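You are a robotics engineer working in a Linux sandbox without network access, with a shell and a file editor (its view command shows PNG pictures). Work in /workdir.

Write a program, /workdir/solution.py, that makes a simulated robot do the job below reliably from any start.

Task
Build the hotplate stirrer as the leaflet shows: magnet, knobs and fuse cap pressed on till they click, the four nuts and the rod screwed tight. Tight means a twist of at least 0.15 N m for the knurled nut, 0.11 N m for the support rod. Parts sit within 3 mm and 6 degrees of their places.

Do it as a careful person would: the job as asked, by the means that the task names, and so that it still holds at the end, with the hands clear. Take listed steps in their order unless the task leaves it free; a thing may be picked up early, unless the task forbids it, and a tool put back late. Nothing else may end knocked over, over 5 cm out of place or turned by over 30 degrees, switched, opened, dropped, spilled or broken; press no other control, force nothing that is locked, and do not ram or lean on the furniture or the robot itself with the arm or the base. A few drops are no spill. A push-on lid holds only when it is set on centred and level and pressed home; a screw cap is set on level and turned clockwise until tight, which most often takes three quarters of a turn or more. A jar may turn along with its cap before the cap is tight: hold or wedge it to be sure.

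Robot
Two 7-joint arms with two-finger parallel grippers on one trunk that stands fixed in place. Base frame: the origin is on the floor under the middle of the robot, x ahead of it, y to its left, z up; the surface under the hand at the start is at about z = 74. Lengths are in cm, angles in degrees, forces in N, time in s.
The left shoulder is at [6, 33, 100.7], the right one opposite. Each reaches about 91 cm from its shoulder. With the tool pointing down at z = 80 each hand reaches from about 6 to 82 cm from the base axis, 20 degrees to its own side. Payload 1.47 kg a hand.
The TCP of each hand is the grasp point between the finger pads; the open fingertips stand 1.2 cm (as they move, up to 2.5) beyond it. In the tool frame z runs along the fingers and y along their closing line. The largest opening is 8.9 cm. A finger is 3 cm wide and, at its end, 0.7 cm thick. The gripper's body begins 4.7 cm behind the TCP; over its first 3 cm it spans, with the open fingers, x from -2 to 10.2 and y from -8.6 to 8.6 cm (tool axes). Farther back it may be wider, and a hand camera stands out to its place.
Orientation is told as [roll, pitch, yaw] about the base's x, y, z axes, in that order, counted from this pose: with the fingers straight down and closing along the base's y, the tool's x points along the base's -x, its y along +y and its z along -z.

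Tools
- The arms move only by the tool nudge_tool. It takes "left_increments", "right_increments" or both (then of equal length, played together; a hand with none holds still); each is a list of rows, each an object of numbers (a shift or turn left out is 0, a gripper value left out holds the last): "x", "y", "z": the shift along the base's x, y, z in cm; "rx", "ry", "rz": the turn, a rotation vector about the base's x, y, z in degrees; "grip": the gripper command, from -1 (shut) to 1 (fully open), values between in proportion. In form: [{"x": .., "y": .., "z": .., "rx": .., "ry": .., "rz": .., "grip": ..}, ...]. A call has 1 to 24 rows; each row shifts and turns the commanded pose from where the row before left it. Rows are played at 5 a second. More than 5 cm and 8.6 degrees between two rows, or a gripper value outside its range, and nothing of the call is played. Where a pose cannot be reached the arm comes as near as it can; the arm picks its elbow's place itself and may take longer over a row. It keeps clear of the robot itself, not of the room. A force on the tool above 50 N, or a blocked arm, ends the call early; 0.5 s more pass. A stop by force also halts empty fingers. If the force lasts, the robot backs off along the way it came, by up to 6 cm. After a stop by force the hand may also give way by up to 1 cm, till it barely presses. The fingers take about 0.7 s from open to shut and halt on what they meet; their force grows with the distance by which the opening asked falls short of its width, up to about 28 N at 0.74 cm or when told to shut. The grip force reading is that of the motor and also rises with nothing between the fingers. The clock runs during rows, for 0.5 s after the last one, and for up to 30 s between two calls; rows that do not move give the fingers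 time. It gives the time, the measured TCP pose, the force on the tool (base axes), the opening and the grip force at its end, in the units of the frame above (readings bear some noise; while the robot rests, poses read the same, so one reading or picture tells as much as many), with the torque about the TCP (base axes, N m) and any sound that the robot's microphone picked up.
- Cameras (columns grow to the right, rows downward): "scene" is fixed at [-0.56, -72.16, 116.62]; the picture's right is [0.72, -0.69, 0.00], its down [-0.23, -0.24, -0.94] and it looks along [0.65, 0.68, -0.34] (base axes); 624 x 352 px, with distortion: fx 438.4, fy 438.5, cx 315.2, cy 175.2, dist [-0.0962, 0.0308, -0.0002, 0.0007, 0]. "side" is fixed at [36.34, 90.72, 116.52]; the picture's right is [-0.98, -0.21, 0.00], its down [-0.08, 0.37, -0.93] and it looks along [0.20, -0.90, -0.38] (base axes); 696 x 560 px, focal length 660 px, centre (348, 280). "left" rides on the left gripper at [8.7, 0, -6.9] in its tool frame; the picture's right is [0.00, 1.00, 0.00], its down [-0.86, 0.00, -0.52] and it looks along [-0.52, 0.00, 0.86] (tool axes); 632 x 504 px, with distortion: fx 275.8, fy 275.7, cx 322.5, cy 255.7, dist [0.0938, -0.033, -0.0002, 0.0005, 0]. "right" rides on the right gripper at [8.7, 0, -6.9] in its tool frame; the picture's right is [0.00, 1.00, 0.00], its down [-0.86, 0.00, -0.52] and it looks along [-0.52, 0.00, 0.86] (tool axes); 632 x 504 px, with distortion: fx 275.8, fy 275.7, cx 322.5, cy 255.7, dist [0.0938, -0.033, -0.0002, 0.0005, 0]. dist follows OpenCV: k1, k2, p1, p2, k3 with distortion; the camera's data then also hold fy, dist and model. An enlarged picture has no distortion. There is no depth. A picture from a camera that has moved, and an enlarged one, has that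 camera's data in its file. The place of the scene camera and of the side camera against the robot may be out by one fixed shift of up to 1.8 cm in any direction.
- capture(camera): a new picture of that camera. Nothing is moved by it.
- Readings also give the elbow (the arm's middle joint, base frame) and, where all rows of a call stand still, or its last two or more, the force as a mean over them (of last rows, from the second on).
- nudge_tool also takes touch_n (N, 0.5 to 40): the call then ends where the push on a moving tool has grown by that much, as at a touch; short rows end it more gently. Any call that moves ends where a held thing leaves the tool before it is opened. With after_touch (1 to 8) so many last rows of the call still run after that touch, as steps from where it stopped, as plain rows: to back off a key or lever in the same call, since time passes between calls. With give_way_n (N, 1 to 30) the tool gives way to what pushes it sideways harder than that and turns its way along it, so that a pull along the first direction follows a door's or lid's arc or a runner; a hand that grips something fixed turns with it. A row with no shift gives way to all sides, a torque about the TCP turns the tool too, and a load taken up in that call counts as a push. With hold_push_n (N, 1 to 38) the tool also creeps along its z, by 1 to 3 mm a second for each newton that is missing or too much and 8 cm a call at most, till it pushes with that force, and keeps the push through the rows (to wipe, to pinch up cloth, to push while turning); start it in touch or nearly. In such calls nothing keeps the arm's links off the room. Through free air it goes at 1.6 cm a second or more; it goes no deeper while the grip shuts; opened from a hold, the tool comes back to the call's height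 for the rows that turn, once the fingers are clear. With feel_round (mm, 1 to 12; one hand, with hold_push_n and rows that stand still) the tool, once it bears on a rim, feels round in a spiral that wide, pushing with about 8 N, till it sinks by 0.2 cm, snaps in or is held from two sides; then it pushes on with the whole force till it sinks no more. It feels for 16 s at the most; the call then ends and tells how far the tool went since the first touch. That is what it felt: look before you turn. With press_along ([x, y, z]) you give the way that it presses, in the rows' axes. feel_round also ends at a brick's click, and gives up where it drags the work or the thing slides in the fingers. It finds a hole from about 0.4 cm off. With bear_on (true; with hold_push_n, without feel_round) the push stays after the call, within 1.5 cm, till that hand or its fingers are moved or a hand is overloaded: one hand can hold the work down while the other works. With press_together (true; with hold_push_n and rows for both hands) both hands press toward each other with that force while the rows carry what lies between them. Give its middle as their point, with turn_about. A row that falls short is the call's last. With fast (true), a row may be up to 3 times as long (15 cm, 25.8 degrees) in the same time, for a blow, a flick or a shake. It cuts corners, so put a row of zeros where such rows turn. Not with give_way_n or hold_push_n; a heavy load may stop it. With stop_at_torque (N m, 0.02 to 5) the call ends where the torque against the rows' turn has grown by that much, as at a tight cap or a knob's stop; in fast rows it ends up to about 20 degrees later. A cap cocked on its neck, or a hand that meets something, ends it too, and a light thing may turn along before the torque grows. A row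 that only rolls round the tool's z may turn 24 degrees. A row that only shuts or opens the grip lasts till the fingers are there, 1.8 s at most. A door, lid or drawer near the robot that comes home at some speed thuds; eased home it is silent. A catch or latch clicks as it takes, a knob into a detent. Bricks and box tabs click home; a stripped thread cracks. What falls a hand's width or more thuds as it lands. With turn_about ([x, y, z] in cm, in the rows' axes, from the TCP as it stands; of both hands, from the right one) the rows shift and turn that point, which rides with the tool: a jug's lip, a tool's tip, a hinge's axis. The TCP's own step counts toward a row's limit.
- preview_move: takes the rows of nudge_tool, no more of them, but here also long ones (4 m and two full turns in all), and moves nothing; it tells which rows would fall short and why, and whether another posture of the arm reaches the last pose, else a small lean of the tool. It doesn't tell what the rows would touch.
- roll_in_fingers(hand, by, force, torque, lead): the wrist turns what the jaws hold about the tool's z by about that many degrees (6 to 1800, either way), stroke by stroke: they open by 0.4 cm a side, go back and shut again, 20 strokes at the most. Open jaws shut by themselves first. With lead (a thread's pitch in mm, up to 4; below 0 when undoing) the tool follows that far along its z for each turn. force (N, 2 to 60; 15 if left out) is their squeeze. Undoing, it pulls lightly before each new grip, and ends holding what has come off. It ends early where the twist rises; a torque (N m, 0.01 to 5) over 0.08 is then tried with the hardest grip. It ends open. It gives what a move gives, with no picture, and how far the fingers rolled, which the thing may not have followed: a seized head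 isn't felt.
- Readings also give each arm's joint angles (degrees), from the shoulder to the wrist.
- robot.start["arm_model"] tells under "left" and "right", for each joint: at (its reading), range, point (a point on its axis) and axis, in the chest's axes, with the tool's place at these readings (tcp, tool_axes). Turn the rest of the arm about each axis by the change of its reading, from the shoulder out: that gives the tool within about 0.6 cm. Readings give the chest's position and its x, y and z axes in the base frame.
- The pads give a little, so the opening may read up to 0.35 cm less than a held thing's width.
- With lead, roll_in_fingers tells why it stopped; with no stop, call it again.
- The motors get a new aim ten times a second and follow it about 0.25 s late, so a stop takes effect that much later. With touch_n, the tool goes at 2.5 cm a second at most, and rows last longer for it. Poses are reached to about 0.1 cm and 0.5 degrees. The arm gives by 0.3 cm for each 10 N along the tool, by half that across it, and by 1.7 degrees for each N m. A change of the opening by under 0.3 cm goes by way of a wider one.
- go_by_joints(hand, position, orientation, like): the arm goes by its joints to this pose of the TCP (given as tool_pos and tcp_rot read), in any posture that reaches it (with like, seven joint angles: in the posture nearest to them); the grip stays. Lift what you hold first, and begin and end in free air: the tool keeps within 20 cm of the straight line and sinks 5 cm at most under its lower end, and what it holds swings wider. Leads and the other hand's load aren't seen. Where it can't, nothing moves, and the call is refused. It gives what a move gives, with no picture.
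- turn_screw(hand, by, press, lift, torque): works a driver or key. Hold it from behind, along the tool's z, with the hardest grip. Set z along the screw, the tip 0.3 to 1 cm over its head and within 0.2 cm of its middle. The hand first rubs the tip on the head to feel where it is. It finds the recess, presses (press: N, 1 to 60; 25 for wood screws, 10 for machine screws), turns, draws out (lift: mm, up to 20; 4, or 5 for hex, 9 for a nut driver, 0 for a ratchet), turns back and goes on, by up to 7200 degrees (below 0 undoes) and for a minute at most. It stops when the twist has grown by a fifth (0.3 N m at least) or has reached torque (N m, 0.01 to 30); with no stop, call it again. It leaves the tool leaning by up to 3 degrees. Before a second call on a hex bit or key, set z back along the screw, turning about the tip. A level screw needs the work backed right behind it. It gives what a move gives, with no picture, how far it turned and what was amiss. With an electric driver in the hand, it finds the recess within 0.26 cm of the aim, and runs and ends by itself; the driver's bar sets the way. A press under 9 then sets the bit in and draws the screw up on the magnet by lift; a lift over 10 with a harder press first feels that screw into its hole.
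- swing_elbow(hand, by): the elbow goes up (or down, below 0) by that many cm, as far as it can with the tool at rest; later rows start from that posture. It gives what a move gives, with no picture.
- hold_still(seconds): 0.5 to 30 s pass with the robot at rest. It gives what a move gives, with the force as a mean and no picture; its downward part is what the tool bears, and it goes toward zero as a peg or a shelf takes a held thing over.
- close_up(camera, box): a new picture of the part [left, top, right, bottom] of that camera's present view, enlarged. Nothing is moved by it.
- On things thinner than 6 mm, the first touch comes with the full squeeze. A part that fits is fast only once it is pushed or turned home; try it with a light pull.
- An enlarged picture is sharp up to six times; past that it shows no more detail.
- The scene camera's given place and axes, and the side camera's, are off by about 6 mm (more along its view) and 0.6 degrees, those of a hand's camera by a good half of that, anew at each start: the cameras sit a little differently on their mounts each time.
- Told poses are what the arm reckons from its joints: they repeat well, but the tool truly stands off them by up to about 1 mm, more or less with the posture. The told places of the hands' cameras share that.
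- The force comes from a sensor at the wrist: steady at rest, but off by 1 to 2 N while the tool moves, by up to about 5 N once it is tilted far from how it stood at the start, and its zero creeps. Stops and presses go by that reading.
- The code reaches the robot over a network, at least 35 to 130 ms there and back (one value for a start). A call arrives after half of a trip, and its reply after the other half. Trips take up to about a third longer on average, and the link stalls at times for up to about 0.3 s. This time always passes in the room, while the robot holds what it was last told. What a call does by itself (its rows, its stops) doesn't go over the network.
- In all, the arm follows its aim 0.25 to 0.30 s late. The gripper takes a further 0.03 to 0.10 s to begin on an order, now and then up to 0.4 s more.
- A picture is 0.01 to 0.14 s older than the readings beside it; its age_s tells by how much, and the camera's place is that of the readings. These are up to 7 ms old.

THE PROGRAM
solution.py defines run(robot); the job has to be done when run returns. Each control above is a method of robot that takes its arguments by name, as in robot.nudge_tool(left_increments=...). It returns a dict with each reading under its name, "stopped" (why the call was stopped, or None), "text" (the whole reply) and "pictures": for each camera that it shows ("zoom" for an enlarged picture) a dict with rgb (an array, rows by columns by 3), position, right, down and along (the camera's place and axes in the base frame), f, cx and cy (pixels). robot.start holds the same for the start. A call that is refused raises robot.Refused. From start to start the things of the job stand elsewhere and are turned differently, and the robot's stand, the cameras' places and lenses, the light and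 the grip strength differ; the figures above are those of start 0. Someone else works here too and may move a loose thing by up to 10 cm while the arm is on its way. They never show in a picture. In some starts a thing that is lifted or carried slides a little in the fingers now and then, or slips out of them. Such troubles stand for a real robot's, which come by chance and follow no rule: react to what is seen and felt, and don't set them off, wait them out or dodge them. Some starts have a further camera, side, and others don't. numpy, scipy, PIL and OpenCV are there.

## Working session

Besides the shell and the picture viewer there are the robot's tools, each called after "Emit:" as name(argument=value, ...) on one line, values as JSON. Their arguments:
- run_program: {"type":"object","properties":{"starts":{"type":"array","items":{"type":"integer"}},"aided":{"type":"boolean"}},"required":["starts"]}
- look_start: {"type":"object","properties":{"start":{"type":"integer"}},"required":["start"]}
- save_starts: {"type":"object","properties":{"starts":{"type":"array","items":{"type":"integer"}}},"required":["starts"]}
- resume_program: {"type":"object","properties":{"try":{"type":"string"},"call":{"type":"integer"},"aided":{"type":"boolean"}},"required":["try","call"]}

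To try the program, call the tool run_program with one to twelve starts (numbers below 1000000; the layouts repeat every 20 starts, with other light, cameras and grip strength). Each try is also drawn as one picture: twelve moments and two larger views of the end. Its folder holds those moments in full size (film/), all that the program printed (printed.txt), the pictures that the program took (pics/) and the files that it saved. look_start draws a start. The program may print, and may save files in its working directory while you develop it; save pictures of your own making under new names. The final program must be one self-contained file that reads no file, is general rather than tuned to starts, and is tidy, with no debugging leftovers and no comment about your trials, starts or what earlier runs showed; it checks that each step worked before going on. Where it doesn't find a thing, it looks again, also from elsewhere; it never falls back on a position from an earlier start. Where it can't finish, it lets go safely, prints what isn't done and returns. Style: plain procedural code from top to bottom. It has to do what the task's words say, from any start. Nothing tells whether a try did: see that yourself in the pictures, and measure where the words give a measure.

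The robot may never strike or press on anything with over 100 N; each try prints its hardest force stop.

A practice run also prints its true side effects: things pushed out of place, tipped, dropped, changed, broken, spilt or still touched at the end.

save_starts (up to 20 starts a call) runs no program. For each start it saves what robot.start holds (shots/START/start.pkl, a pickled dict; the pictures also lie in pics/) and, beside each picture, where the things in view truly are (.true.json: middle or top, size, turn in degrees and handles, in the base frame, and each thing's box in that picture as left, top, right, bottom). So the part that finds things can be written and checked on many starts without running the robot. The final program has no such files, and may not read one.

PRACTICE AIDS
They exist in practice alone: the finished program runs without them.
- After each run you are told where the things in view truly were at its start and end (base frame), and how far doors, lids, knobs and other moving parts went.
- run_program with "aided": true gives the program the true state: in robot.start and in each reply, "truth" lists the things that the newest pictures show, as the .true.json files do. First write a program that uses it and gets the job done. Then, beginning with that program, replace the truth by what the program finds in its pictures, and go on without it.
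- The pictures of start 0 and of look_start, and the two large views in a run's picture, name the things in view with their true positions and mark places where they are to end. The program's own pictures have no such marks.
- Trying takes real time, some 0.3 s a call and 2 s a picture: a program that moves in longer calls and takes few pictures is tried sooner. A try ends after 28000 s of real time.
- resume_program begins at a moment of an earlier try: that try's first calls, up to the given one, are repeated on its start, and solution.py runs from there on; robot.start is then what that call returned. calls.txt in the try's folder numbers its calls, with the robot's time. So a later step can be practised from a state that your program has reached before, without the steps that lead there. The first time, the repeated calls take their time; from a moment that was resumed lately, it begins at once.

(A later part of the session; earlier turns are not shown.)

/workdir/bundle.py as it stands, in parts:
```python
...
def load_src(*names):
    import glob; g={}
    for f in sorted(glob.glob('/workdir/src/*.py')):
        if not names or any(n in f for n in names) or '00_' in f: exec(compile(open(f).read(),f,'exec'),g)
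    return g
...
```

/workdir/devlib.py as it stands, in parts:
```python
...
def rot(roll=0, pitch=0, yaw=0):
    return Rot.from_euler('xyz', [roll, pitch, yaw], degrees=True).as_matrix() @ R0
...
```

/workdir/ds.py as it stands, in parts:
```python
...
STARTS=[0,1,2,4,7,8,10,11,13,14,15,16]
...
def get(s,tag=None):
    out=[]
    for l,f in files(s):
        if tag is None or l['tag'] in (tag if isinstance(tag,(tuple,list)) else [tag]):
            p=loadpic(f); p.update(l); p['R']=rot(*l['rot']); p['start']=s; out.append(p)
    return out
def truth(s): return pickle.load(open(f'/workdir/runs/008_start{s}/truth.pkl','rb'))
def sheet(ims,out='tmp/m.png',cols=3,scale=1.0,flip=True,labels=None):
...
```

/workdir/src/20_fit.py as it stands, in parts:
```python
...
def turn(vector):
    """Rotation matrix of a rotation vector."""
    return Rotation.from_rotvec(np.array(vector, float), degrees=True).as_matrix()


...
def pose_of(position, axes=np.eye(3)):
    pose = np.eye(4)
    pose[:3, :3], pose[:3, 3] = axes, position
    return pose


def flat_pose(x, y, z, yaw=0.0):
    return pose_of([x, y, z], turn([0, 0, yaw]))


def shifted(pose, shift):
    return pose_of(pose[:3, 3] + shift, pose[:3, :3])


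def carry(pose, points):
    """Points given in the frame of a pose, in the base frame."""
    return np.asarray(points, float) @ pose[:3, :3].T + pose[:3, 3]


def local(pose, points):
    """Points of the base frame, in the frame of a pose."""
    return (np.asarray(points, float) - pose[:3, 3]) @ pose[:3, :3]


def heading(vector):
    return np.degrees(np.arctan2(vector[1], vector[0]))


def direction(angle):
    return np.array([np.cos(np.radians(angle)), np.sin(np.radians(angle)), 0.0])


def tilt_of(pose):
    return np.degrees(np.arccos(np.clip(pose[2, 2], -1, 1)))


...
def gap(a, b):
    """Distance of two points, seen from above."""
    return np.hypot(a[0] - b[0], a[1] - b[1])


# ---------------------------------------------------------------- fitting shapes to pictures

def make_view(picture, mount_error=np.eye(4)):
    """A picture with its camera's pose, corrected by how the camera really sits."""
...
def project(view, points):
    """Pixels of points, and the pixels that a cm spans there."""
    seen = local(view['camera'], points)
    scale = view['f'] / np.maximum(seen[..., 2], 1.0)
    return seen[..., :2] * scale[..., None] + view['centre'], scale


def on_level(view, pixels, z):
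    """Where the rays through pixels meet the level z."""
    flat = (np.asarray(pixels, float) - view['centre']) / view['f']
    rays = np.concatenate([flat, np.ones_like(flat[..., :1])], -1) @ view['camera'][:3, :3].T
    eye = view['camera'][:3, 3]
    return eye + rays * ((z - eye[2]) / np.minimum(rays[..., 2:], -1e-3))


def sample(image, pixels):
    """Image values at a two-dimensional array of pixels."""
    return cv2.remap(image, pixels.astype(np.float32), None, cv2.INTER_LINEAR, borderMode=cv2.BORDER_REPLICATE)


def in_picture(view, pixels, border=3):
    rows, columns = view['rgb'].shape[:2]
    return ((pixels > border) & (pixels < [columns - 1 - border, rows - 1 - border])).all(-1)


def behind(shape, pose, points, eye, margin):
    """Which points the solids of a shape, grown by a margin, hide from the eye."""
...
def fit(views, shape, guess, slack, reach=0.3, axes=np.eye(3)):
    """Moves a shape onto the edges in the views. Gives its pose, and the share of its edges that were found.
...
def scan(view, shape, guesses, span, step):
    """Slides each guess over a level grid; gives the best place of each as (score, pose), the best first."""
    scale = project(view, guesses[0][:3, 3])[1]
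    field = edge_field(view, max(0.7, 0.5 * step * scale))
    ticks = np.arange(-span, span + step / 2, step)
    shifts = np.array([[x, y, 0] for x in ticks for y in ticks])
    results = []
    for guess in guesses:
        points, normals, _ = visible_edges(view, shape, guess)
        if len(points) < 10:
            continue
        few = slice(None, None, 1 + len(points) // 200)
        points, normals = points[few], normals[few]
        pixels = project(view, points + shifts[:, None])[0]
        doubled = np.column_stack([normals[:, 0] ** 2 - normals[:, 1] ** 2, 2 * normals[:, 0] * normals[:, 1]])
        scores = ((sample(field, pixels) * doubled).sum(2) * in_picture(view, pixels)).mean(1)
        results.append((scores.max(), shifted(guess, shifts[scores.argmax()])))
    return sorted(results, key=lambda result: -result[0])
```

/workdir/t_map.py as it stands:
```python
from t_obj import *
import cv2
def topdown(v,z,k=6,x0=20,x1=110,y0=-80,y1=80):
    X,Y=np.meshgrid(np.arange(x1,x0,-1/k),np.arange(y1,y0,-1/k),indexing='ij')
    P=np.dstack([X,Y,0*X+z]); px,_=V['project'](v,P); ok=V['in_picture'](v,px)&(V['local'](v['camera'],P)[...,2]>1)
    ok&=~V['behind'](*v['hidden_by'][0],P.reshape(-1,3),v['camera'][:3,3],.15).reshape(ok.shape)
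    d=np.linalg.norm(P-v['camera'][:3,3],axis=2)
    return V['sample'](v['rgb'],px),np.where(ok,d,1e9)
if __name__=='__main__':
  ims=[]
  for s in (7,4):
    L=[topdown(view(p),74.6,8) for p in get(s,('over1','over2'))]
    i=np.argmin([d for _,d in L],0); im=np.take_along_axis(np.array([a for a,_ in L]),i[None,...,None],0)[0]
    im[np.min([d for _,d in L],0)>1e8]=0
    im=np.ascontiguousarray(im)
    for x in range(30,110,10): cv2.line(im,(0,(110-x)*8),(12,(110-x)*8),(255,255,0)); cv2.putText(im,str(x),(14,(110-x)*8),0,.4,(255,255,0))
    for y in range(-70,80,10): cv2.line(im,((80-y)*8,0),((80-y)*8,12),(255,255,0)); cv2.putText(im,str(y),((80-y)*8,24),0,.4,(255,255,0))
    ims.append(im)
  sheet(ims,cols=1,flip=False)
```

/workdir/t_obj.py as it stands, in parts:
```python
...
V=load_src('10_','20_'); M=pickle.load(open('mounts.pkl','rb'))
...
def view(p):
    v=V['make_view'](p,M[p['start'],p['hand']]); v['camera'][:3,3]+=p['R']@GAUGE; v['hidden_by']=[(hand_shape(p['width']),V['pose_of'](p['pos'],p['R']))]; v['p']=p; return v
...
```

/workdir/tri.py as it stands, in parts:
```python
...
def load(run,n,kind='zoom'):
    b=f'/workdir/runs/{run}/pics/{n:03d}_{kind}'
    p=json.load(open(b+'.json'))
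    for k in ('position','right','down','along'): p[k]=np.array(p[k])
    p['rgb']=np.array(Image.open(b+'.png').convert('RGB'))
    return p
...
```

View /workdir/tmp/m.png

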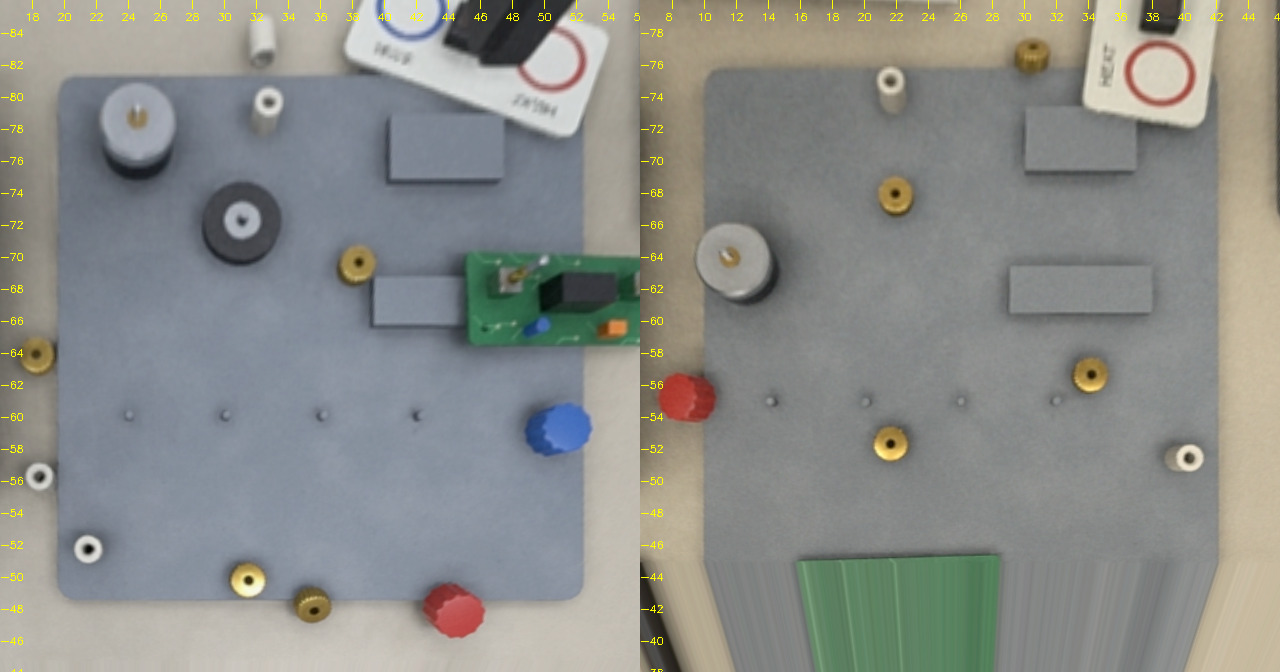

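```bash
cd /workdir; grep -n preview runs/014_start40/solution.py runs/006_start0/solution.py | cut -c1-260; grep -i -h "short\|reach" runs/014_start40/printed.txt runs/015_start60/printed.txt runs/006_start0/printed.txt | cut -c1-500 | head -8; sed -n '/^def run/,$p' runs/007_start0/solution.py; cat runs/007_start0/printed.txt | cut -c1-260 | tail -12; sed -n '/^def run/,$p' runs/015_start60/solution.py | tail -30
```

```text
runs/014_start40/solution.py:139:    print(robot.preview_move(right_increments=[{'y':5}])['text'])
runs/006_start0/solution.py:64:    print(robot.preview_move(left_increments=[{'x':70}])['text'])
runs/006_start0/solution.py:65:    print(robot.preview_move(left_increments=[{'x':10,'rz':40}])['text'])
right hand would fall short: row 1 (row 1: joint 7 at its end (1 is at the shoulder); short by 4.8 cm and 0.0 degrees; another posture of the arm reaches the last pose)
left hand would fall short: row 1 (row 1: the arm is stretched; short by 40.9 cm and 0.0 degrees; no clear posture reaches the last pose from here)
every row is in reach
def run(robot):
    upd(robot.start); h='left'; N=['white top plate']
    c=np.array([62.2,21.4,77.4]); H=-38
    R,hd=side(32,H); dg=side(0,-48)[1]
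    corner=c-dg*9.2
    w=3.7
    tip=corner+hd*2.4+[0,0,-0.2]
    tcp=tip-R[:,2]*2.45
    move(robot,h,[58,9,108],grip=w/4.44-1)
    move(robot,h,[48,36,108])
    r=upd(robot.go_by_joints(hand=h,position=(tcp-hd*3+[0,0,24]).tolist(),orientation=euler(R),like=[95,-50,-125,135,100,35,90])); show('gbj',h,r)
    r=move(robot,h,tcp-hd*2.5+[0,0,4],R); show('pre',h,r)
    r=move(robot,h,tcp-hd*2.5,R,step=0.3,touch_n=5); show('pre2',h,r)
    robot.close_up(camera=h,box=[0,0,632,504])
    r=move(robot,h,tcp,R,step=0.3,touch_n=4); show('in',h,r)
    robot.close_up(camera=h,box=[150,200,500,480]); sz(robot,corner,60,N)
    R2,_=side(12,H)
    tip2=corner+hd*1.8+[0,0,2.8]
    r=move(robot,h,tip2-R2[:,2]*2.45,R2,step=0.3,ang=1.5); show('tilt',h,r)
    robot.close_up(camera=h,box=[150,200,500,480]); sz(robot,corner,60,N)
    r=upd(robot.nudge_tool(left_increments=[{'grip':-0.3},{'grip':-0.4},{'grip':-0.5},{'grip':-1},{},{}])); show('grip',h,r)
    robot.close_up(camera=h,box=[150,200,500,480]); sz(robot,corner,60,N)
    R3,_=side(0,H)
    r=move(robot,h,tip2-R3[:,2]*2.45+[0,0,7],R3,step=0.7); show('lift',h,r)
    show('hold',h,upd(robot.hold_still(seconds=3)))
    sz(robot,corner+[3,-3,6],80,N); robot.close_up(camera=h,box=[0,0,632,504])
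    R4,_=side(-20,H)
    r=move(robot,h,tip2-R4[:,2]*2.45+[0,0,24],R4,step=1.5); show('up',h,r)
    P=tip2+[0,0,24]+R4[:,2]*7
    move(robot,'right',[52,-15,95],rot(0,-70,60))
    robot.capture(camera='right'); zoom(robot,'right',P,10)
    sz(robot,P,90,N)
    show('hold',h,upd(robot.hold_still(seconds=3)))
in 48.8 109 [56.3, 28.06, 78.42] [-58.3, 0.0, 51.9] F [1.0, 0.9, -0.4] [-0.04, 0.16, -0.19] w 3.73 0.4 [53, 37, -58, 141, 129, 67, 128]  []
[('white top plate', [62.6, 21.1, 77.4], -94.0, 0)]
tilt 52.3 123 [55.58, 28.68, 80.66] [-77.7, 0.2, 52.4] F [1.9, 0.6, 0.0] [0.03, 0.21, -0.28] w 3.73 0.2 [40, 40, -52, 146, 138, 93, 117]  []
[('white top plate', [62.8, 20.9, 78.1], -94.0, 10)]
grip 54.9 133 [55.59, 28.71, 80.72] [-77.7, 0.3, 52.4] F [1.12, 1.12, 0.57] [0.01, 0.17, -0.26] w 2.39 27.4 [40, 40, -52, 146, 138, 93, 117]  []
[('white top plate', [62.9, 20.7, 78.3], -94.0, 13)]
lift 57.6 141 [55.41, 28.56, 87.16] [-89.9, -0.1, 51.6] F [1.6, 0.9, -1.7] [0.32, 0.41, -0.28] w 2.39 27.4 [38, 34, -53, 149, 137, 103, 115]  []
hold 61.1 149 [55.42, 28.55, 87.16] [-89.9, -0.1, 51.6] F [1.52, 1.05, -1.77] [0.32, 0.41, -0.3] w 2.39 27.3 [38, 34, -53, 148, 137, 103, 115]  []
[('white top plate', [62.9, 20.3, 87.0], -94.0, 1)]
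up 64.1 158 [55.63, 28.61, 103.29] [-110.2, 0.0, 52.4] F [1.3, 1.2, -1.8] [0.36, 0.31, -0.25] w 2.39 27.9 [44, 11, -62, 151, 134, 102, 115]  []
[('white top plate', [62.8, 20.8, 107.0], -95.0, 20)]
hold 70.8 175 [55.75, 28.55, 103.28] [-110.2, 0.0, 52.4] F [1.08, 1.03, -1.53] [0.4, 0.37, -0.26] w 2.39 27.7 [44, 11, -62, 151, 134, 102, 115]  []
def run(robot):
    upd(robot.start); r=upd(robot.hold_still(seconds=.5))
    if S['left_tool_pos'][1]<20:
        h='left'; b=[64.2,6.8]; show('now',h,r); snap(robot,h,'rod',[*b,81.5],2)
        for k in range(3):
            r=upd(robot.roll_in_fingers(hand=h,by=720,force=15,torque=.14,lead=1.25)); show('roll',h,r); snap(robot,h,'rod',[*b,81.5],2)
            if r['stopped']: break
        return
    h='right'; show('now',h,r); print(r['right_elbow'])
    r=move(robot,h,[50.85,6.6,92],rot()); show('mv',h,r); print(r['right_elbow'])
    print(robot.preview_move(right_increments=[{'y':5}])['text'])
    r=upd(robot.go_by_joints(hand=h,position=[50.85,6.6,92],orientation=[0,0,0],like=[100,-41,-40,100,-25,90,-120])); show('gbj',h,r)
    ins2(robot,h,'knurled nut',(50.85,6.6),83.4+.15+2.54,0,1.0,push=4,top=90,feel=0)
    t=S['time_s']
    for k in range(9):
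        n=12 if k else 5
        r=nud(robot,h,[dict(rz=-24,z=-.1*24/360)]*n,stop_at_torque=.08); show('fwd',h,r)
        if r['stopped']: break
        r=nud(robot,h,[dict(grip=G(3))]+[dict(rz=24)]*(12 if k else 7)+[dict(grip=G(1.75))]); show('back',h,r)
    r=upd(robot.roll_in_fingers(hand=h,by=720,force=15,torque=.2,lead=1.0)); show('roll',h,r); snap(robot,h,'nut',pose(h)[0]-[0,0,2.5],3)
```

```bash
cd /workdir; cat > t_furn.py <<'E'
from t_map import *
from devlib import Rot
def ray(v,u): 
    d=v['camera'][:3,:3]@np.r_[(np.array(u)-v['centre'])/v['f'],1]; return v['camera'][:3,3],d/np.linalg.norm(d)
s=4
vs=[view(p) for p in get(s,('over1','over2'))]
sheet([v['rgb'] for v in vs],cols=2,flip=False)
E
python t_furn.py
```

```text
(no output)
```

View /workdir/tmp/m.png

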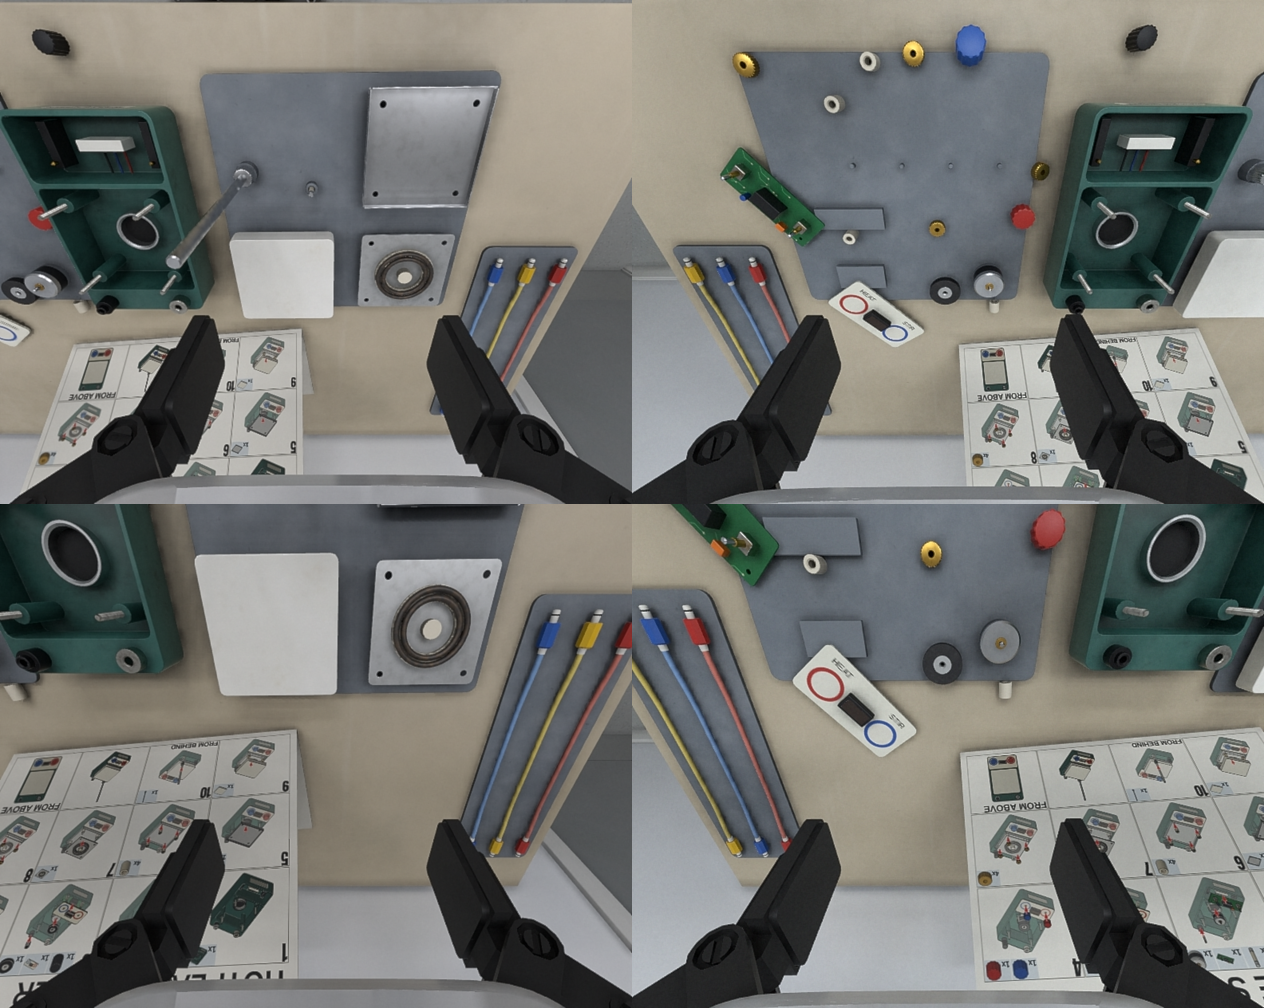

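```bash
cd /workdir; cat > src/10_shapes.py <<'E'

# ---------------------------------------------------------------- shapes
# A shape stands on its origin, with z up. Its edges are rings (x, y, radius, z), frames (x0, x1, y0, y1, z, corner),
# lines (two ends) and the sides of its posts. Its solids are posts (x, y, radius, z0, z1) and blocks (x0 ... z1).
# step is the spacing of the points along its edges, rough how far the real edges may stray from them.
# The x of the housing, the board and the panel points to the stirrer's rear.

TABLE = 74.0
MAT = 0.6
HOLES = [(5.0, 5.0), (5.0, -5.0), (-5.0, 5.0), (-5.0, -5.0)]
STUDS = [(2.11 + x, y) for x, y in HOLES]
SHAPES = {
    'housing': dict(
        step=0.5, rough=0.04,
        frames=[(-12.86, 12.86, -7.76, 7.76, 5.75, 1.4), (-4.93, 9.49, -7.32, 7.32, 5.75, 0.9),
                (-12.33, -5.48, -7.32, 7.32, 5.75, 0.9)],
        rings=[(2.11, 0, 2.58, 2.29), (2.11, 0, 2.28, 2.29), (11.31, 5, 1.19, 7.1), (11.31, 5, 0.41, 7.1)]
        + [(x, y, 0.24, 9.32) for x, y in STUDS],
        posts=[(x, y, 0.3, 5.8, 9.3) for x, y in STUDS] + [(x, y, 0.88, 1.5, 5.8) for x, y in STUDS]
        + [(11.31, 5, 1.19, 5.8, 7.1), (11.31, -5, 1.07, 5.8, 7.3), (11.31, -5, 0.6, 7.3, 8.0)],
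        blocks=[(-12.4, 12.4, 7.32, 7.76, 0, 5.72), (-12.4, 12.4, -7.76, -7.32, 0, 5.72),
                (-12.86, -12.33, -7.3, 7.3, 0, 5.72), (9.49, 12.86, -7.3, 7.3, 0, 5.72),
                (-5.48, -4.93, -7.3, 7.3, 0, 5.72), (-12.4, 12.4, -7.3, 7.3, 0, 1.4)]),
    'spacer': dict(
        step=0.12, rough=0.025, posts=[(0, 0, 0.8, 0, 2.0)],
        rings=[(0, 0, 0.8, 0.08), (0, 0, 0.78, 1.96), (0, 0, 0.35, 0.07), (0, 0, 0.35, 1.93)]),
    'nut': dict(
        step=0.12, rough=0.05, posts=[(0, 0, 1.08, 0, 1.0)],
        rings=[(0, 0, 1.03, 0.04), (0, 0, 1.03, 0.96), (0, 0, 0.33, 0.02), (0, 0, 0.33, 0.98)]),
    'red knob': dict(step=0.12, rough=0.07, posts=[(0, 0, 1.47, 0, 1.78)], rings=[(0, 0, 1.43, 0), (0, 0, 1.46, 1.75)]),
    'cap': dict(step=0.1, rough=0.06, posts=[(0, 0, 1.03, 0, 2.0)], rings=[(0, 0, 1.0, 0), (0, 0, 1.02, 1.97)]),
    'magnet': dict(
        step=0.2, rough=0.03, posts=[(0, 0, 2.39, 0, 1.0)],
        rings=[(0, 0, 2.39, 0), (0, 0, 2.39, 1.0), (0, 0, 1.08, 1.0), (0, 0, 0.42, 1.0)]),
    'motor': dict(
        step=0.2, rough=0.03, posts=[(0, 0, 2.19, 0, 2.85), (0, 0, 0.25, 3.1, 4.1)],
        rings=[(0, 0, 2.19, z) for z in (0.2, 0.79, 2.18, 2.82)] + [(0, 0, 1.99, 3.03), (0, 0, 0.61, 3.11)]),
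    'fuse': dict(step=0.06, rough=0.02, posts=[(0, 0, 0.31, 1.2, 3.15)], rings=[(0, 0, 0.24, 3.2), (0, 0, 0.31, 2.54)]),
    'rod': dict(
        step=0.3, rough=0.03, posts=[(0, 0, 0.5, 2.2, 21.1), (0, 0, 1.06, 1.4, 2.2)],
        rings=[(0, 0, 0.41, 21.2), (0, 0, 1.06, 2.2)]),
    'board': dict(
        step=0.3, rough=0.035,
        frames=[(-2.8, 2.8, -6.5, 6.5, 0.16, 0.4), (-0.885, 0.885, -1.78, 1.78, 1.98, 0.1), (1.55, 2.4, 2.2, 3.4, 1.0, 0.05)]
        + [(-1.29, 0.09, y - 0.69, y + 0.69, 1.15, 0.1) for y in (-4.62, 4.62)],
        rings=[(1.8, -5.57, 0.25, 0.16), (1.8, 5.57, 0.25, 0.16)],
        posts=[(-0.6, -4.62, 0.29, 1.15, 3.77), (-0.6, 4.62, 0.29, 1.15, 3.77)],
        blocks=[(-2.8, 2.8, -6.5, 6.5, 0, 0.16), (-0.885, 0.885, -1.78, 1.78, 0.1, 1.98), (1.55, 2.4, 2.2, 3.4, 0.1, 1.0),
                (-1.29, 0.09, -5.31, -3.93, 0.1, 1.15), (-1.29, 0.09, 3.93, 5.31, 0.1, 1.15)]),
    'panel': dict(
        step=0.3, rough=0.035, frames=[(-3.8, 3.8, -7.59, 7.59, 0.33, 0.9), (-1.4, 1.13, -2.09, 2.09, 1.25, 0.2)],
        rings=[(-0.68, y, radius, 0.33) for y in (-4.6, 4.6) for radius in (1.76, 2.24)],
        blocks=[(-3.8, 3.8, -7.59, 7.59, 0, 0.33), (-1.3, 1.1, -2.09, 2.09, 0.3, 1.25)]),
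    'shield': dict(
        step=0.4, rough=0.04, frames=[(-6.6, 6.6, -6.6, 6.6, 0.94, 0.3), (-6.6, 6.6, -6.6, 6.6, 0, 0.3)],
        rings=[(x, y, 0.36, 0.13) for x, y in HOLES],
        blocks=[(-6.6, 6.6, -6.6, 6.6, 0, 0.13), (-6.6, -6.45, -6.6, 6.6, 0, 0.94), (6.45, 6.6, -6.6, 6.6, 0, 0.94),
                (-6.6, 6.6, -6.6, -6.45, 0, 0.94), (-6.6, 6.6, 6.45, 6.6, 0, 0.94)]),
    'heater': dict(
        step=0.4, rough=0.04, frames=[(-6.3, 6.3, -6.3, 6.3, 0.34, 0.7)],
        rings=[(x, y, 0.366, 0.34) for x, y in HOLES] + [(0, 0, 0.99, 1.5), (0, 0, 4.19, 0.87), (0, 0, 2.56, 0.93)],
        posts=[(0, 0, 0.99, 0.34, 1.5)], blocks=[(-6.3, 6.3, -6.3, 6.3, 0, 0.34)]),
    'top': dict(
        step=0.4, rough=0.05, frames=[(-6.79, 6.79, -6.79, 6.79, 2.3, 1.0), (-6.8, 6.8, -6.8, 6.8, 0, 1.0)],
        blocks=[(-6.8, 6.8, -6.8, 6.8, 0, 2.3)]),
    'parts mat': dict(
        step=0.7, rough=0.08,
        frames=[(-16.4, 16.4, -16.4, 16.4, MAT, 1.2), (0.7, 3.7, -12.1, -3.1, 1.4, 0.1), (9.6, 13.6, -11.1, -4.1, 1.4, 0.1)],
        posts=[(-4.9, y, 0.25, MAT, 1.3) for y in (11.9, 5.9, -0.1, -6.1)],
        blocks=[(-16.4, 16.4, -16.4, 16.4, 0, MAT), (0.7, 3.7, -12.1, -3.1, 0, 1.4), (9.6, 13.6, -11.1, -4.1, 0, 1.4)]),
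    'plates mat': dict(
        step=0.7, rough=0.08, frames=[(-16.4, 16.4, -16.4, 16.4, MAT, 1.2)],
        blocks=[(-16.4, 16.4, -16.4, 16.4, 0, MAT)]),
    'tray': dict(step=0.7, rough=0.1, frames=[(-21.3, 21.3, -7, 7, MAT, 1.2)], blocks=[(-21.3, 21.3, -7, 7, 0, 2.2)]),
    'leaflet': dict(
        step=0.7, rough=0.1, lines=[(0, -21, 0.3, 0, 21, 0.3), (0, -21, 0.3, 16, -21, 28), (0, 21, 0.3, 16, 21, 28)],
        blocks=[(1.3 * i, 19, -21, 21, 0, 2.4 * (i + 1)) for i in range(13)]),
}
SHAPES['blue knob'] = SHAPES['red knob']
E
cat > t_col2.py <<'E'
from t_map import *
from collections import defaultdict
def table(rgb):
    a=cv2.blur(rgb,(5,5)).reshape(-1,3).astype(float); w=(a[:,0]-a[:,2])/(a.sum(1)+1); ok=(a.min(1)>70)&(w<.16)
    return np.median(a[ok&(w>np.percentile(w[ok],85))],0)
S=defaultdict(list)
off={'hotplate housing':[(0,-11.3,-3.6),(7.6,0,-3.6)],'stirrer motor':[(1.3,0,-1),(0,0,-.9)],'circuit board':[(3,2,-3.6),(0,0,-1.8)],'control panel':[(0,3,-1.05),(0,0,0)],'ceramic spacer':[(.6,0,0),(-.6,0,0)],'ring magnet':[(1.7,0,0),(.75,0,0)],'red knob':[(0,0,0)],'blue knob':[(0,0,0)],'fuse cap':[(0,0,0)],'white top plate':[(0,0,0)],'heat shield':[(0,0,-.8)]}
for s in STARTS:
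  T=truth(s)
  for p in get(s,('over1','over2')):
    v=view(p); b=np.clip(p['rgb']/table(p['rgb'])*[170,160,140]/255,0,1).astype(np.float32); lab=cv2.cvtColor(b,cv2.COLOR_RGB2Lab)
    for t in T:
      if t['tilt']>2: continue
      for i,o in enumerate(off.get(t['name'],[])):
        P=V['carry'](V['flat_pose'](*t['centre'][:2],t['foot_top_z'][1],t['yaw']),[o]); px,sc=V['project'](v,P)
        if V['in_picture'](v,px)[0] and not V['behind'](*v['hidden_by'][0],P,v['camera'][:3,3],.3)[0] and sc[0]>6 and (px[0,1]<300):
            S[t['name'],i].append(V['sample'](lab,px[None])[0,0])
for k,a in S.items():
    a=np.array(a); print(k,len(a),*[np.percentile(a[:,j],[10,50,90]).round(0) for j in range(3)])
print(cv2.cvtColor(np.float32([[[170,160,140],[170*.74*.89,160*.74,140*.74*1.21]]])/255,cv2.COLOR_RGB2Lab))
E
python t_col2.py
```

```text
('hotplate housing', 0) 30 [ 8. 19. 37.] [-8. -5. -2.] [-1. -0.  2.]
('hotplate housing', 1) 30 [36. 41. 45.] [-15. -13.  -8.] [-2. -1.  0.]
('heat shield', 0) 22 [53. 61. 99.] [-1. -0.  0.] [-3. -1. -0.]
('ceramic spacer', 0) 78 [54. 81. 92.] [-2. -1.  0.] [4. 7. 9.]
('ceramic spacer', 1) 76 [61. 81. 90.] [-2. -1.  0.] [5. 7. 9.]
('ring magnet', 0) 22 [20. 22. 24.] [-0.  0.  1.] [-2. -1. -1.]
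('ring magnet', 1) 22 [59. 67. 75.] [-2. -1. -0.] [-2. -0.  1.]
('red knob', 0) 17 [38. 41. 46.] [40. 45. 48.] [23. 26. 30.]
('fuse cap', 0) 16 [14. 18. 26.] [-1.  0.  1.] [-2. -1. -1.]
('circuit board', 0) 11 [16. 23. 39.] [-9. -1.  8.] [-38. -18.  -3.]
('circuit board', 1) 11 [14. 17. 19.] [-1.  0.  1.] [-2. -1. -0.]
('blue knob', 0) 12 [36. 41. 48.] [10. 12. 13.] [-45. -44. -41.]
('white top plate', 0) 16 [80. 91. 96.] [-2. -1. -0.] [1. 3. 4.]
('stirrer motor', 0) 17 [51. 62. 65.] [-1. -0.  0.] [-3. -2. -1.]
('stirrer motor', 1) 18 [33. 48. 69.] [0. 1. 2.] [ 4. 11. 19.]
('control panel', 0) 6 [86. 88. 91.] [-2. -2. -2.] [5. 6. 6.]
('control panel', 1) 6 [22. 23. 25.] [2. 3. 4.] [2. 3. 4.]
[[[66.16  0.23 11.7 ]
  [49.33 -0.91 -4.66]]]
```

```bash
cd /workdir; python - <<'E'
from ds import *
ims=[];L=[]
for s in STARTS:
    T=truth(s)
    for p in get(s,('fuse cap','nut','red knob','blue knob','ceramic spacer')):
        t=min(T,key=lambda t:np.linalg.norm(np.array(t['centre'])-p['P']))
        if p['tag']=='fuse cap' and s in (0,4,8,13): ims.append(p['rgb']); L.append((s,t['tilt']))
        if p['tag']=='nut' and s in (0,11,14,15,16,7): ims.append(p['rgb']); L.append((s,p['P'].round(0)))
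ims=[(255*(a/255.)**.6).astype(np.uint8) for a in ims]
sheet(ims,cols=7,scale=.36,flip=False,labels=L)
E
```

```text
(no output)
```

View /workdir/tmp/m.png

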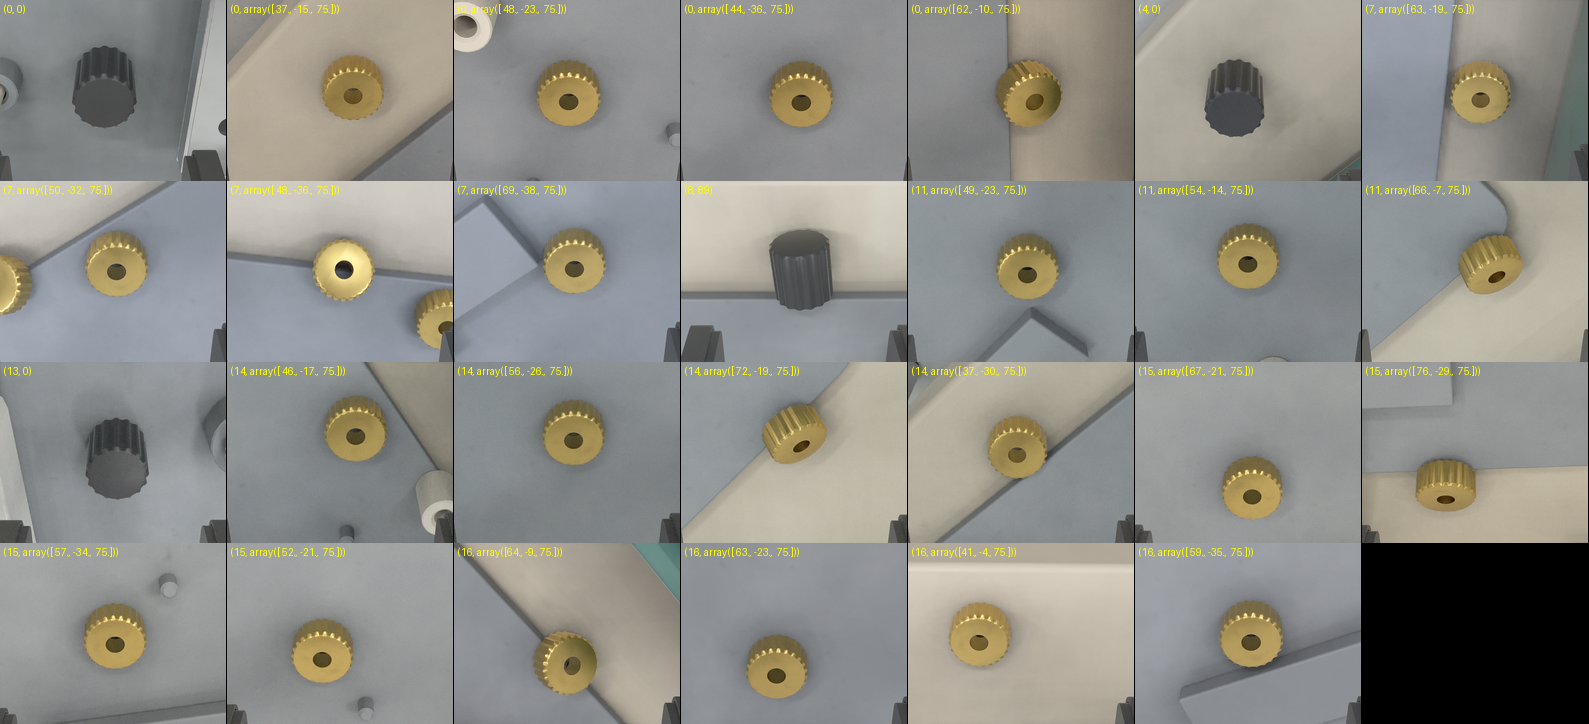

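```bash
cd /workdir; python - <<'E'
s=open('src/20_fit.py').read()
s=s.replace('''    """Slides each guess over a level grid; gives the best place of each as (score, pose), the best first."""''','''    """Slides each guess over a level grid; gives the best place of each as (score, pose)."""''')
s=s.replace('''        if len(points) < 10:
            continue
        few''','''        if len(points) < 10:
            results.append((0.0, guess))
            continue
        few''')
s=s.replace("    return sorted(results, key=lambda result: -result[0])\n","    return results\n")
s+='''

def best_of(results, count):
    """The poses of the best few (score, pose) pairs."""
    return [pose for _, pose in sorted(results, key=lambda result: -result[0])[:count]]


def scan_together(views, shape, guesses, span, step):
    """Scans every view, and sets each guess where the rays to its best places meet."""
    middle = np.array([0, 0, height_of(shape) / 2])
    results = []
    for guess, found in zip(guesses, zip(*[scan(view, shape, guesses, span, step) for view in views])):
        matrix = np.diag([0, 0, 0.002])
        vector = matrix @ carry(guess, middle)
        for view, (_, pose) in zip(views, found):
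            ray = carry(pose, middle) - view['camera'][:3, 3]
            across = np.eye(3) - np.outer(ray, ray) / (ray @ ray)
            matrix, vector = matrix + across, vector + across @ carry(pose, middle)
        shift = np.linalg.solve(matrix, vector) - carry(guess, middle)
        results.append((np.mean([score for score, _ in found]), shifted(guess, shift)))
    return results
'''
s=s.replace('''# ---------------------------------------------------------------- fitting shapes to pictures
''','''def height_of(shape):
    return max(solid[-1] for solid in shape.get('posts', []) + shape.get('blocks', []))


def middle_of(kind, pose):
    return carry(pose, [0, 0, height_of(SHAPES[kind]) / 2])


def centred(kind, middle, axes):
    """The pose of a thing with these axes whose middle is at the given point."""
    return pose_of(middle - axes[:, 2] * height_of(SHAPES[kind]) / 2, axes)


def upright_along(axis):
    """Axes with z along the given one and y level."""
    return turn([0, 0, heading(axis)]) @ turn([0, np.degrees(np.arccos(np.clip(axis[2], -1, 1))), 0])


# ---------------------------------------------------------------- fitting shapes to pictures
''')
open('src/20_fit.py','w').write(s)
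E
cat > src/30_find.py <<'E'


# ---------------------------------------------------------------- finding things in pictures

# The ranges of L, a and b that a colour has once the light is evened out.
COLOURS = {
    'table': ((45, -4, 8), (80, 4, 17)), 'mat': ((36, -4, -9), (62, 3, -1.5)), 'paper': ((48, -6, -1), (100, 3, 7.5)),
    'white': ((72, -6, -3), (100, 4, 10.5)), 'black': ((0, -4, -7), (32, 5, 5)), 'red': ((15, 24, 5), (70, 90, 42)),
    'blue': ((10, -10, -90), (70, 40, -24)), 'gold': ((20, -9, 19), (100, 18, 90)), 'green': ((15, -90, 7), (70, -16, 60)),
    'teal': ((3, -25, -7), (60, -4.5, 6))}

# For each kind: its colour, how high over the table that lies, and the ranges of its patch's narrow and wide side.
PATCHES = {
    'housing': ('teal', 3.5, (13, 26), (20, 38)), 'top': ('white', 4.0, (12.5, 17), (13, 18)),
    'board': ('green', 1.2, (4, 7.5), (9, 15.5)), 'panel': ('white', 1.2, (6, 9.5), (11, 17.5)),
    'motor': ('gold', 3.5, (0.4, 1.9), (0.6, 2.8)), 'magnet': ('black', 1.1, (4.1, 5.8), (4.3, 7)),
    'red knob': ('red', 1.3, (2.2, 4), (2.7, 6)), 'blue knob': ('blue', 1.3, (2.2, 4), (2.7, 6)),
    'nut': ('gold', 0.9, (1.1, 2.9), (1.8, 4)), 'cap': ('black', 1.3, (1.7, 3.1), (1.9, 5)),
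    'spacer': ('white', 1.8, (0.8, 2.3), (1.1, 4.2))}

# Where the other things belong on their mat.
ON_MAT = {'fuse': (0.0, 0.0, MAT), 'rod': (-1.8, -8.0, MAT), 'shield': (-4.5, 13.0, 2.2), 'heater': (12.5, 13.0, 2.2)}

# The smallest turn about its z after which a thing is the same again; 0 for round things.
SYMMETRY = {'housing': 360, 'board': 360, 'panel': 360, 'shield': 90, 'heater': 90, 'top': 90}
REVERSIBLE = ('spacer', 'nut')

CHART = np.stack(np.meshgrid(np.arange(10, 120, 0.5), np.arange(-85, 85, 0.5), TABLE + 0.3, indexing='ij'), -1)[:, :, 0]


def tip_reach(width):
    """How far the fingertips stand beyond the TCP at an opening."""
    return np.sqrt(5.5 ** 2 - (width / 2 - 0.89) ** 2) - 2.96


def finger_shape(width):
    """Both fingers in the tool frame, with the edges that the hand's camera sees."""
    tip, lines, blocks = tip_reach(width), [], []
    for side in (-1, 1):
        y = lambda beyond: side * (width / 2 + beyond)
        lines += [(1.567, y(0.7), tip - 0.15, 1.567, y(0.7), tip - 1.0), (1.567, y(0.25), tip, 1.567, y(0.55), tip),
                  (1.1, y(0), tip + 0.12, -1.1, y(0), tip + 0.12), (-1.474, y(0), tip - 0.5, -1.474, y(0), tip - 3.4),
                  (0.76, y(1.4), tip - 1.5, 0.76, y(1.4), tip - 3.0)]
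        for half, thick, start, end in ((1.55, 0.7, 3.6, 0), (0.8, 1.4, 4.5, 1.0), (1.0, 2.5, 5.5, 3.4)):
            blocks.append((-half, half, *sorted((y(0), y(thick))), tip - start, tip - end))
        blocks.append((-1.3, 1.3, *sorted((side * 1.0, side * (4.5 + 0.4 * width))), -6.5, tip - 5.0))
    return dict(step=0.1, rough=0.02, lines=lines, blocks=blocks)


def camera_error(view, width):
    """How a hand's camera sits off its told place, from a view of the fingers given in the tool frame."""
    shape = dict(finger_shape(width), blocks=[])
    guesses = scan(view, shape, [pose_of([0, 0, z]) for z in np.arange(-1.2, 1.25, 0.1)], 1.3, 0.06)
    fits = [fit([view], shape, guess, [0.4, 0.4, 0.4, 0.3, 0.3, 0.3], 0.08) for guess in best_of(guesses, 4)]
    seen, support = max(fits, key=lambda result: result[1])
    # The pads' visible edges lie a little behind the ends of the fingers.
    true_camera = shifted(np.linalg.inv(seen) @ view['camera'], [-0.03, 0, -0.28])
    return np.linalg.inv(view['camera']) @ true_camera, support


def table_tint(views):
    """The table's colour in one camera, scaled to a green of 1."""
    pixels = np.concatenate([cv2.blur(view['rgb'], (5, 5))[::4, ::4].reshape(-1, 3) for view in views]).astype(float)
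    warmth = (pixels[:, 0] - pixels[:, 2]) / (pixels.sum(1) + 1)
    pale = (pixels.min(1) > 60) & (warmth < 0.17)
    warm = pixels[pale & (warmth > np.percentile(warmth[pale], 85))]
    return np.median(warm / warm[:, 1:2], 0).astype(np.float32)


def sort_colours(view, tint):
    """Adds to a view the mask of each colour, and the mask of all that the hand does not cover."""
    rows, columns = view['rgb'].shape[:2]
    grid = np.stack(np.meshgrid(np.arange(2, columns, 4), np.arange(2, rows, 4)), -1)
    ground = on_level(view, grid, TABLE).reshape(-1, 3)
    covered = behind(*view['hidden_by'][0], ground, view['camera'][:3, 3], 0.25).reshape(grid.shape[:2])
    view['open'] = cv2.resize(np.uint8(~covered), (columns, rows), interpolation=cv2.INTER_NEAREST)
    rgb = cv2.GaussianBlur(view['rgb'].astype(np.float32), (0, 0), 0.7) / tint
    ratios, green = rgb[..., ::2] / (rgb[..., 1:2] + 0.5), rgb[..., 1]
    table = (np.abs(ratios - 1).max(2) < 0.035) * (green > 60) * view['open']
    mat = (np.abs(ratios - [0.89, 1.21]).max(2) < 0.035) * (green > 45) * view['open'] * 0.1
    sums = np.dstack([green * (table + mat / 0.74) + 0.015, table + mat + 0.0001]).astype(np.float32)
    sums = cv2.resize(cv2.GaussianBlur(cv2.resize(sums, (40, 32), interpolation=cv2.INTER_AREA), (0, 0), 4), (columns, rows))
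    even = rgb * (sums[..., 1] / sums[..., 0])[..., None] * np.float32([170, 160, 140]) / 255
    lab = cv2.cvtColor(np.clip(even, 0, 1), cv2.COLOR_RGB2Lab)
    view['masks'] = {name: ((lab >= low) & (lab <= high)).all(2) * view['open'] for name, (low, high) in COLOURS.items()}


def patches_of(view, kind):
    """The middle and the heading of each patch in a view that has the colour and the size of a kind."""
    colour, height, narrow, wide = PATCHES[kind]
    size = 9 if kind == 'housing' else 3
    mask = cv2.morphologyEx(view['masks'][colour], cv2.MORPH_CLOSE, np.ones((size, size), np.uint8))
    if narrow[0] > 1.5:
        mask = cv2.morphologyEx(mask, cv2.MORPH_OPEN, np.ones((5, 5), np.uint8))
    found = []
    for contour in cv2.findContours(mask, cv2.RETR_EXTERNAL, cv2.CHAIN_APPROX_NONE)[0]:
        points = on_level(view, contour[:, 0], TABLE + height)[:, :2].astype(np.float32)
        (x, y), (a, b), angle = cv2.minAreaRect(points)
        sized = narrow[0] < min(a, b) < narrow[1] and wide[0] < max(a, b) < wide[1]
        if sized and cv2.contourArea(points) > 0.45 * a * b and gap((x, y), view['camera'][:3, 3]) < 60:
            found.append((np.array([x, y, TABLE + height]), angle + (0 if a > b else 90)))
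    return found


def chart_of(views):
    """For table, mat and paper: in what share of the views each cell of the chart has that colour."""
    sums = 0
    for view in views:
        pixels = project(view, CHART)[0]
        layers = np.dstack([view['masks'][name] for name in ('table', 'mat', 'paper')] + [view['open']])
        sums = sums + sample(layers.astype(np.float32), pixels) * in_picture(view, pixels)[..., None]
    return dict(zip(('table', 'mat', 'paper'), np.moveaxis(sums[..., :3] / np.maximum(sums[..., 3:], 0.5), 2, 0)))


def best_rectangle(chart, colour, depth, width, allowed):
    """The pose at which a rectangle of a colour stands out best from the table, and how well (0 to 1)."""
    best = (None, 0.0)
    for yaw in range(-16, 17, 2):
        cells = local(flat_pose(0, 0, 0, yaw), np.stack(np.meshgrid(*[np.arange(-26, 26.1, 0.5)] * 2, 0, indexing='ij'), -1))
        outside = (np.abs(cells[:, :, 0, :2]) - [depth / 2, width / 2]).max(2)
        kernel = -np.sign(outside) * (np.abs(outside) < 2)
        scores = cv2.filter2D(chart[colour] - chart['table'], -1, kernel / np.abs(kernel).sum(), borderType=cv2.BORDER_CONSTANT)
        cell = np.unravel_index((scores * allowed).argmax(), scores.shape)
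        if scores[cell] > best[1]:
            best = (flat_pose(*CHART[cell][:2], TABLE, yaw), scores[cell])
    return best


def stances(kind):
    """The ways in which a loose thing may be turned."""
    if kind in SYMMETRY:
        return [turn([0, 0, yaw]) for yaw in range(0, SYMMETRY[kind], 4)]
    steepest = 0 if kind in ('fuse', 'rod') else 36 if kind in ('motor', 'magnet') else 90
    return [turn([0, 0, way]) @ turn([0, tilt, 0]) for tilt in range(0, steepest + 1, 18)
            for way in np.linspace(0, 360, max(1, int(20 * np.sin(np.radians(tilt)))), endpoint=False)]


def measure(views, kind, middle, span, ways=None):
    """The pose of a thing whose middle lies within a span of the given point, and the share of its edges found."""
    shape = SHAPES[kind]
    step = max(0.6 * shape['step'], span / 15)
    guesses = [centred(kind, middle, axes) for axes in ways or stances(kind)]
    guesses = best_of(scan_together(views, shape, guesses, span, step), 4)
    stands = kind in ('housing', 'fuse', 'rod')
    if not stands:
        tips = [np.eye(3)] + [turn(7 * direction(way)) for way in range(0, 360, 60)]
        guesses = [centred(kind, middle_of(kind, guess), tip @ guess[:3, :3]) for guess in guesses for tip in tips]
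        guesses = best_of(scan_together(views, shape, guesses, 0.8, max(0.08, 0.5 * shape['step'])), 4)
    slack = [0.7, 0.7, 0.7, 0.2, 0.2, 4] if stands else [0.7, 0.7, 0.7, 10, 10, 10]
    fits = [fit(views, shape, guess, slack, 1.3 * step) for guess in guesses]
    pose, support = max(fits, key=lambda result: result[1])
    if tilt_of(pose) < (1.5 if kind in SYMMETRY else 4):
        level = centred(kind, middle_of(kind, pose), turn([0, 0, heading(pose[:3, 0])]))
        pose, support = fit(views, shape, level, [0.2, 0.2, 0.2, 0.01, 0.01, 2], 0.1)
    return pose, support
E
cat > t_find.py <<'E'
import sys,time
from ds import *; from bundle import *
np.set_printoptions(precision=2,suppress=True,linewidth=200)
V=load_src('10_','20_','30_'); globals().update({k:v for k,v in V.items() if not k.startswith('__')})
import ds, pickle
def mounts(s):
    st=pickle.load(open(f'shots/{s}/start.pkl','rb')); out={}
    for p in get(s,'fingers'):
        h=p['hand']; v=make_view(p); v['camera']=np.linalg.inv(pose_of(st[h+'_tool_pos'],rot(*st[h+'_tcp_rot'])))@make_view(st['pictures'][h])['camera']
        out[h]=camera_error(v,p['width'])[0]
    return out
try: MM=pickle.load(open('tmp/mm.pkl','rb'))
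except Exception: MM={s:mounts(s) for s in STARTS}; pickle.dump(MM,open('tmp/mm.pkl','wb'))
def view(p):
    v=make_view(p,MM[p['start']][p['hand']]); sh=finger_shape(p['width']); sh['blocks']+=[(-3,3,-4.6,4.6,-12,-4.7)]
    v['hidden_by']=[(sh,pose_of(p['pos'],p['R']))]; v['hand']=p['hand']; return v
def overviews(s):
    vs=[view(p) for p in get(s,('over1','over2'))]
    for h in ('left','right'):
        t=table_tint([v for v in vs if v['hand']==h])
        for v in vs:
            if v['hand']==h: sort_colours(v,t)
    return vs
PAL=dict(table=(90,80,50),mat=(50,60,90),paper=(170,170,170),white=(255,255,255),black=(200,0,200),red=(255,0,0),blue=(0,90,255),gold=(255,210,0),green=(0,255,0),teal=(0,160,150))
def paint(v):
    im=np.zeros_like(v['rgb'])
    for k,c in PAL.items(): im[v['masks'][k]>0]=c
    return im
if __name__=='__main__':
    ims=[]
    for s in (0,7,10,13):
        vs=overviews(s); ims+=[paint(vs[i]) for i in (1,2,3)]
    sheet(ims,cols=3,scale=.85,flip=False)
E
time python t_find.py
```

```text
real	0m21.706s
user	0m21.297s
sys	0m1.147s
```

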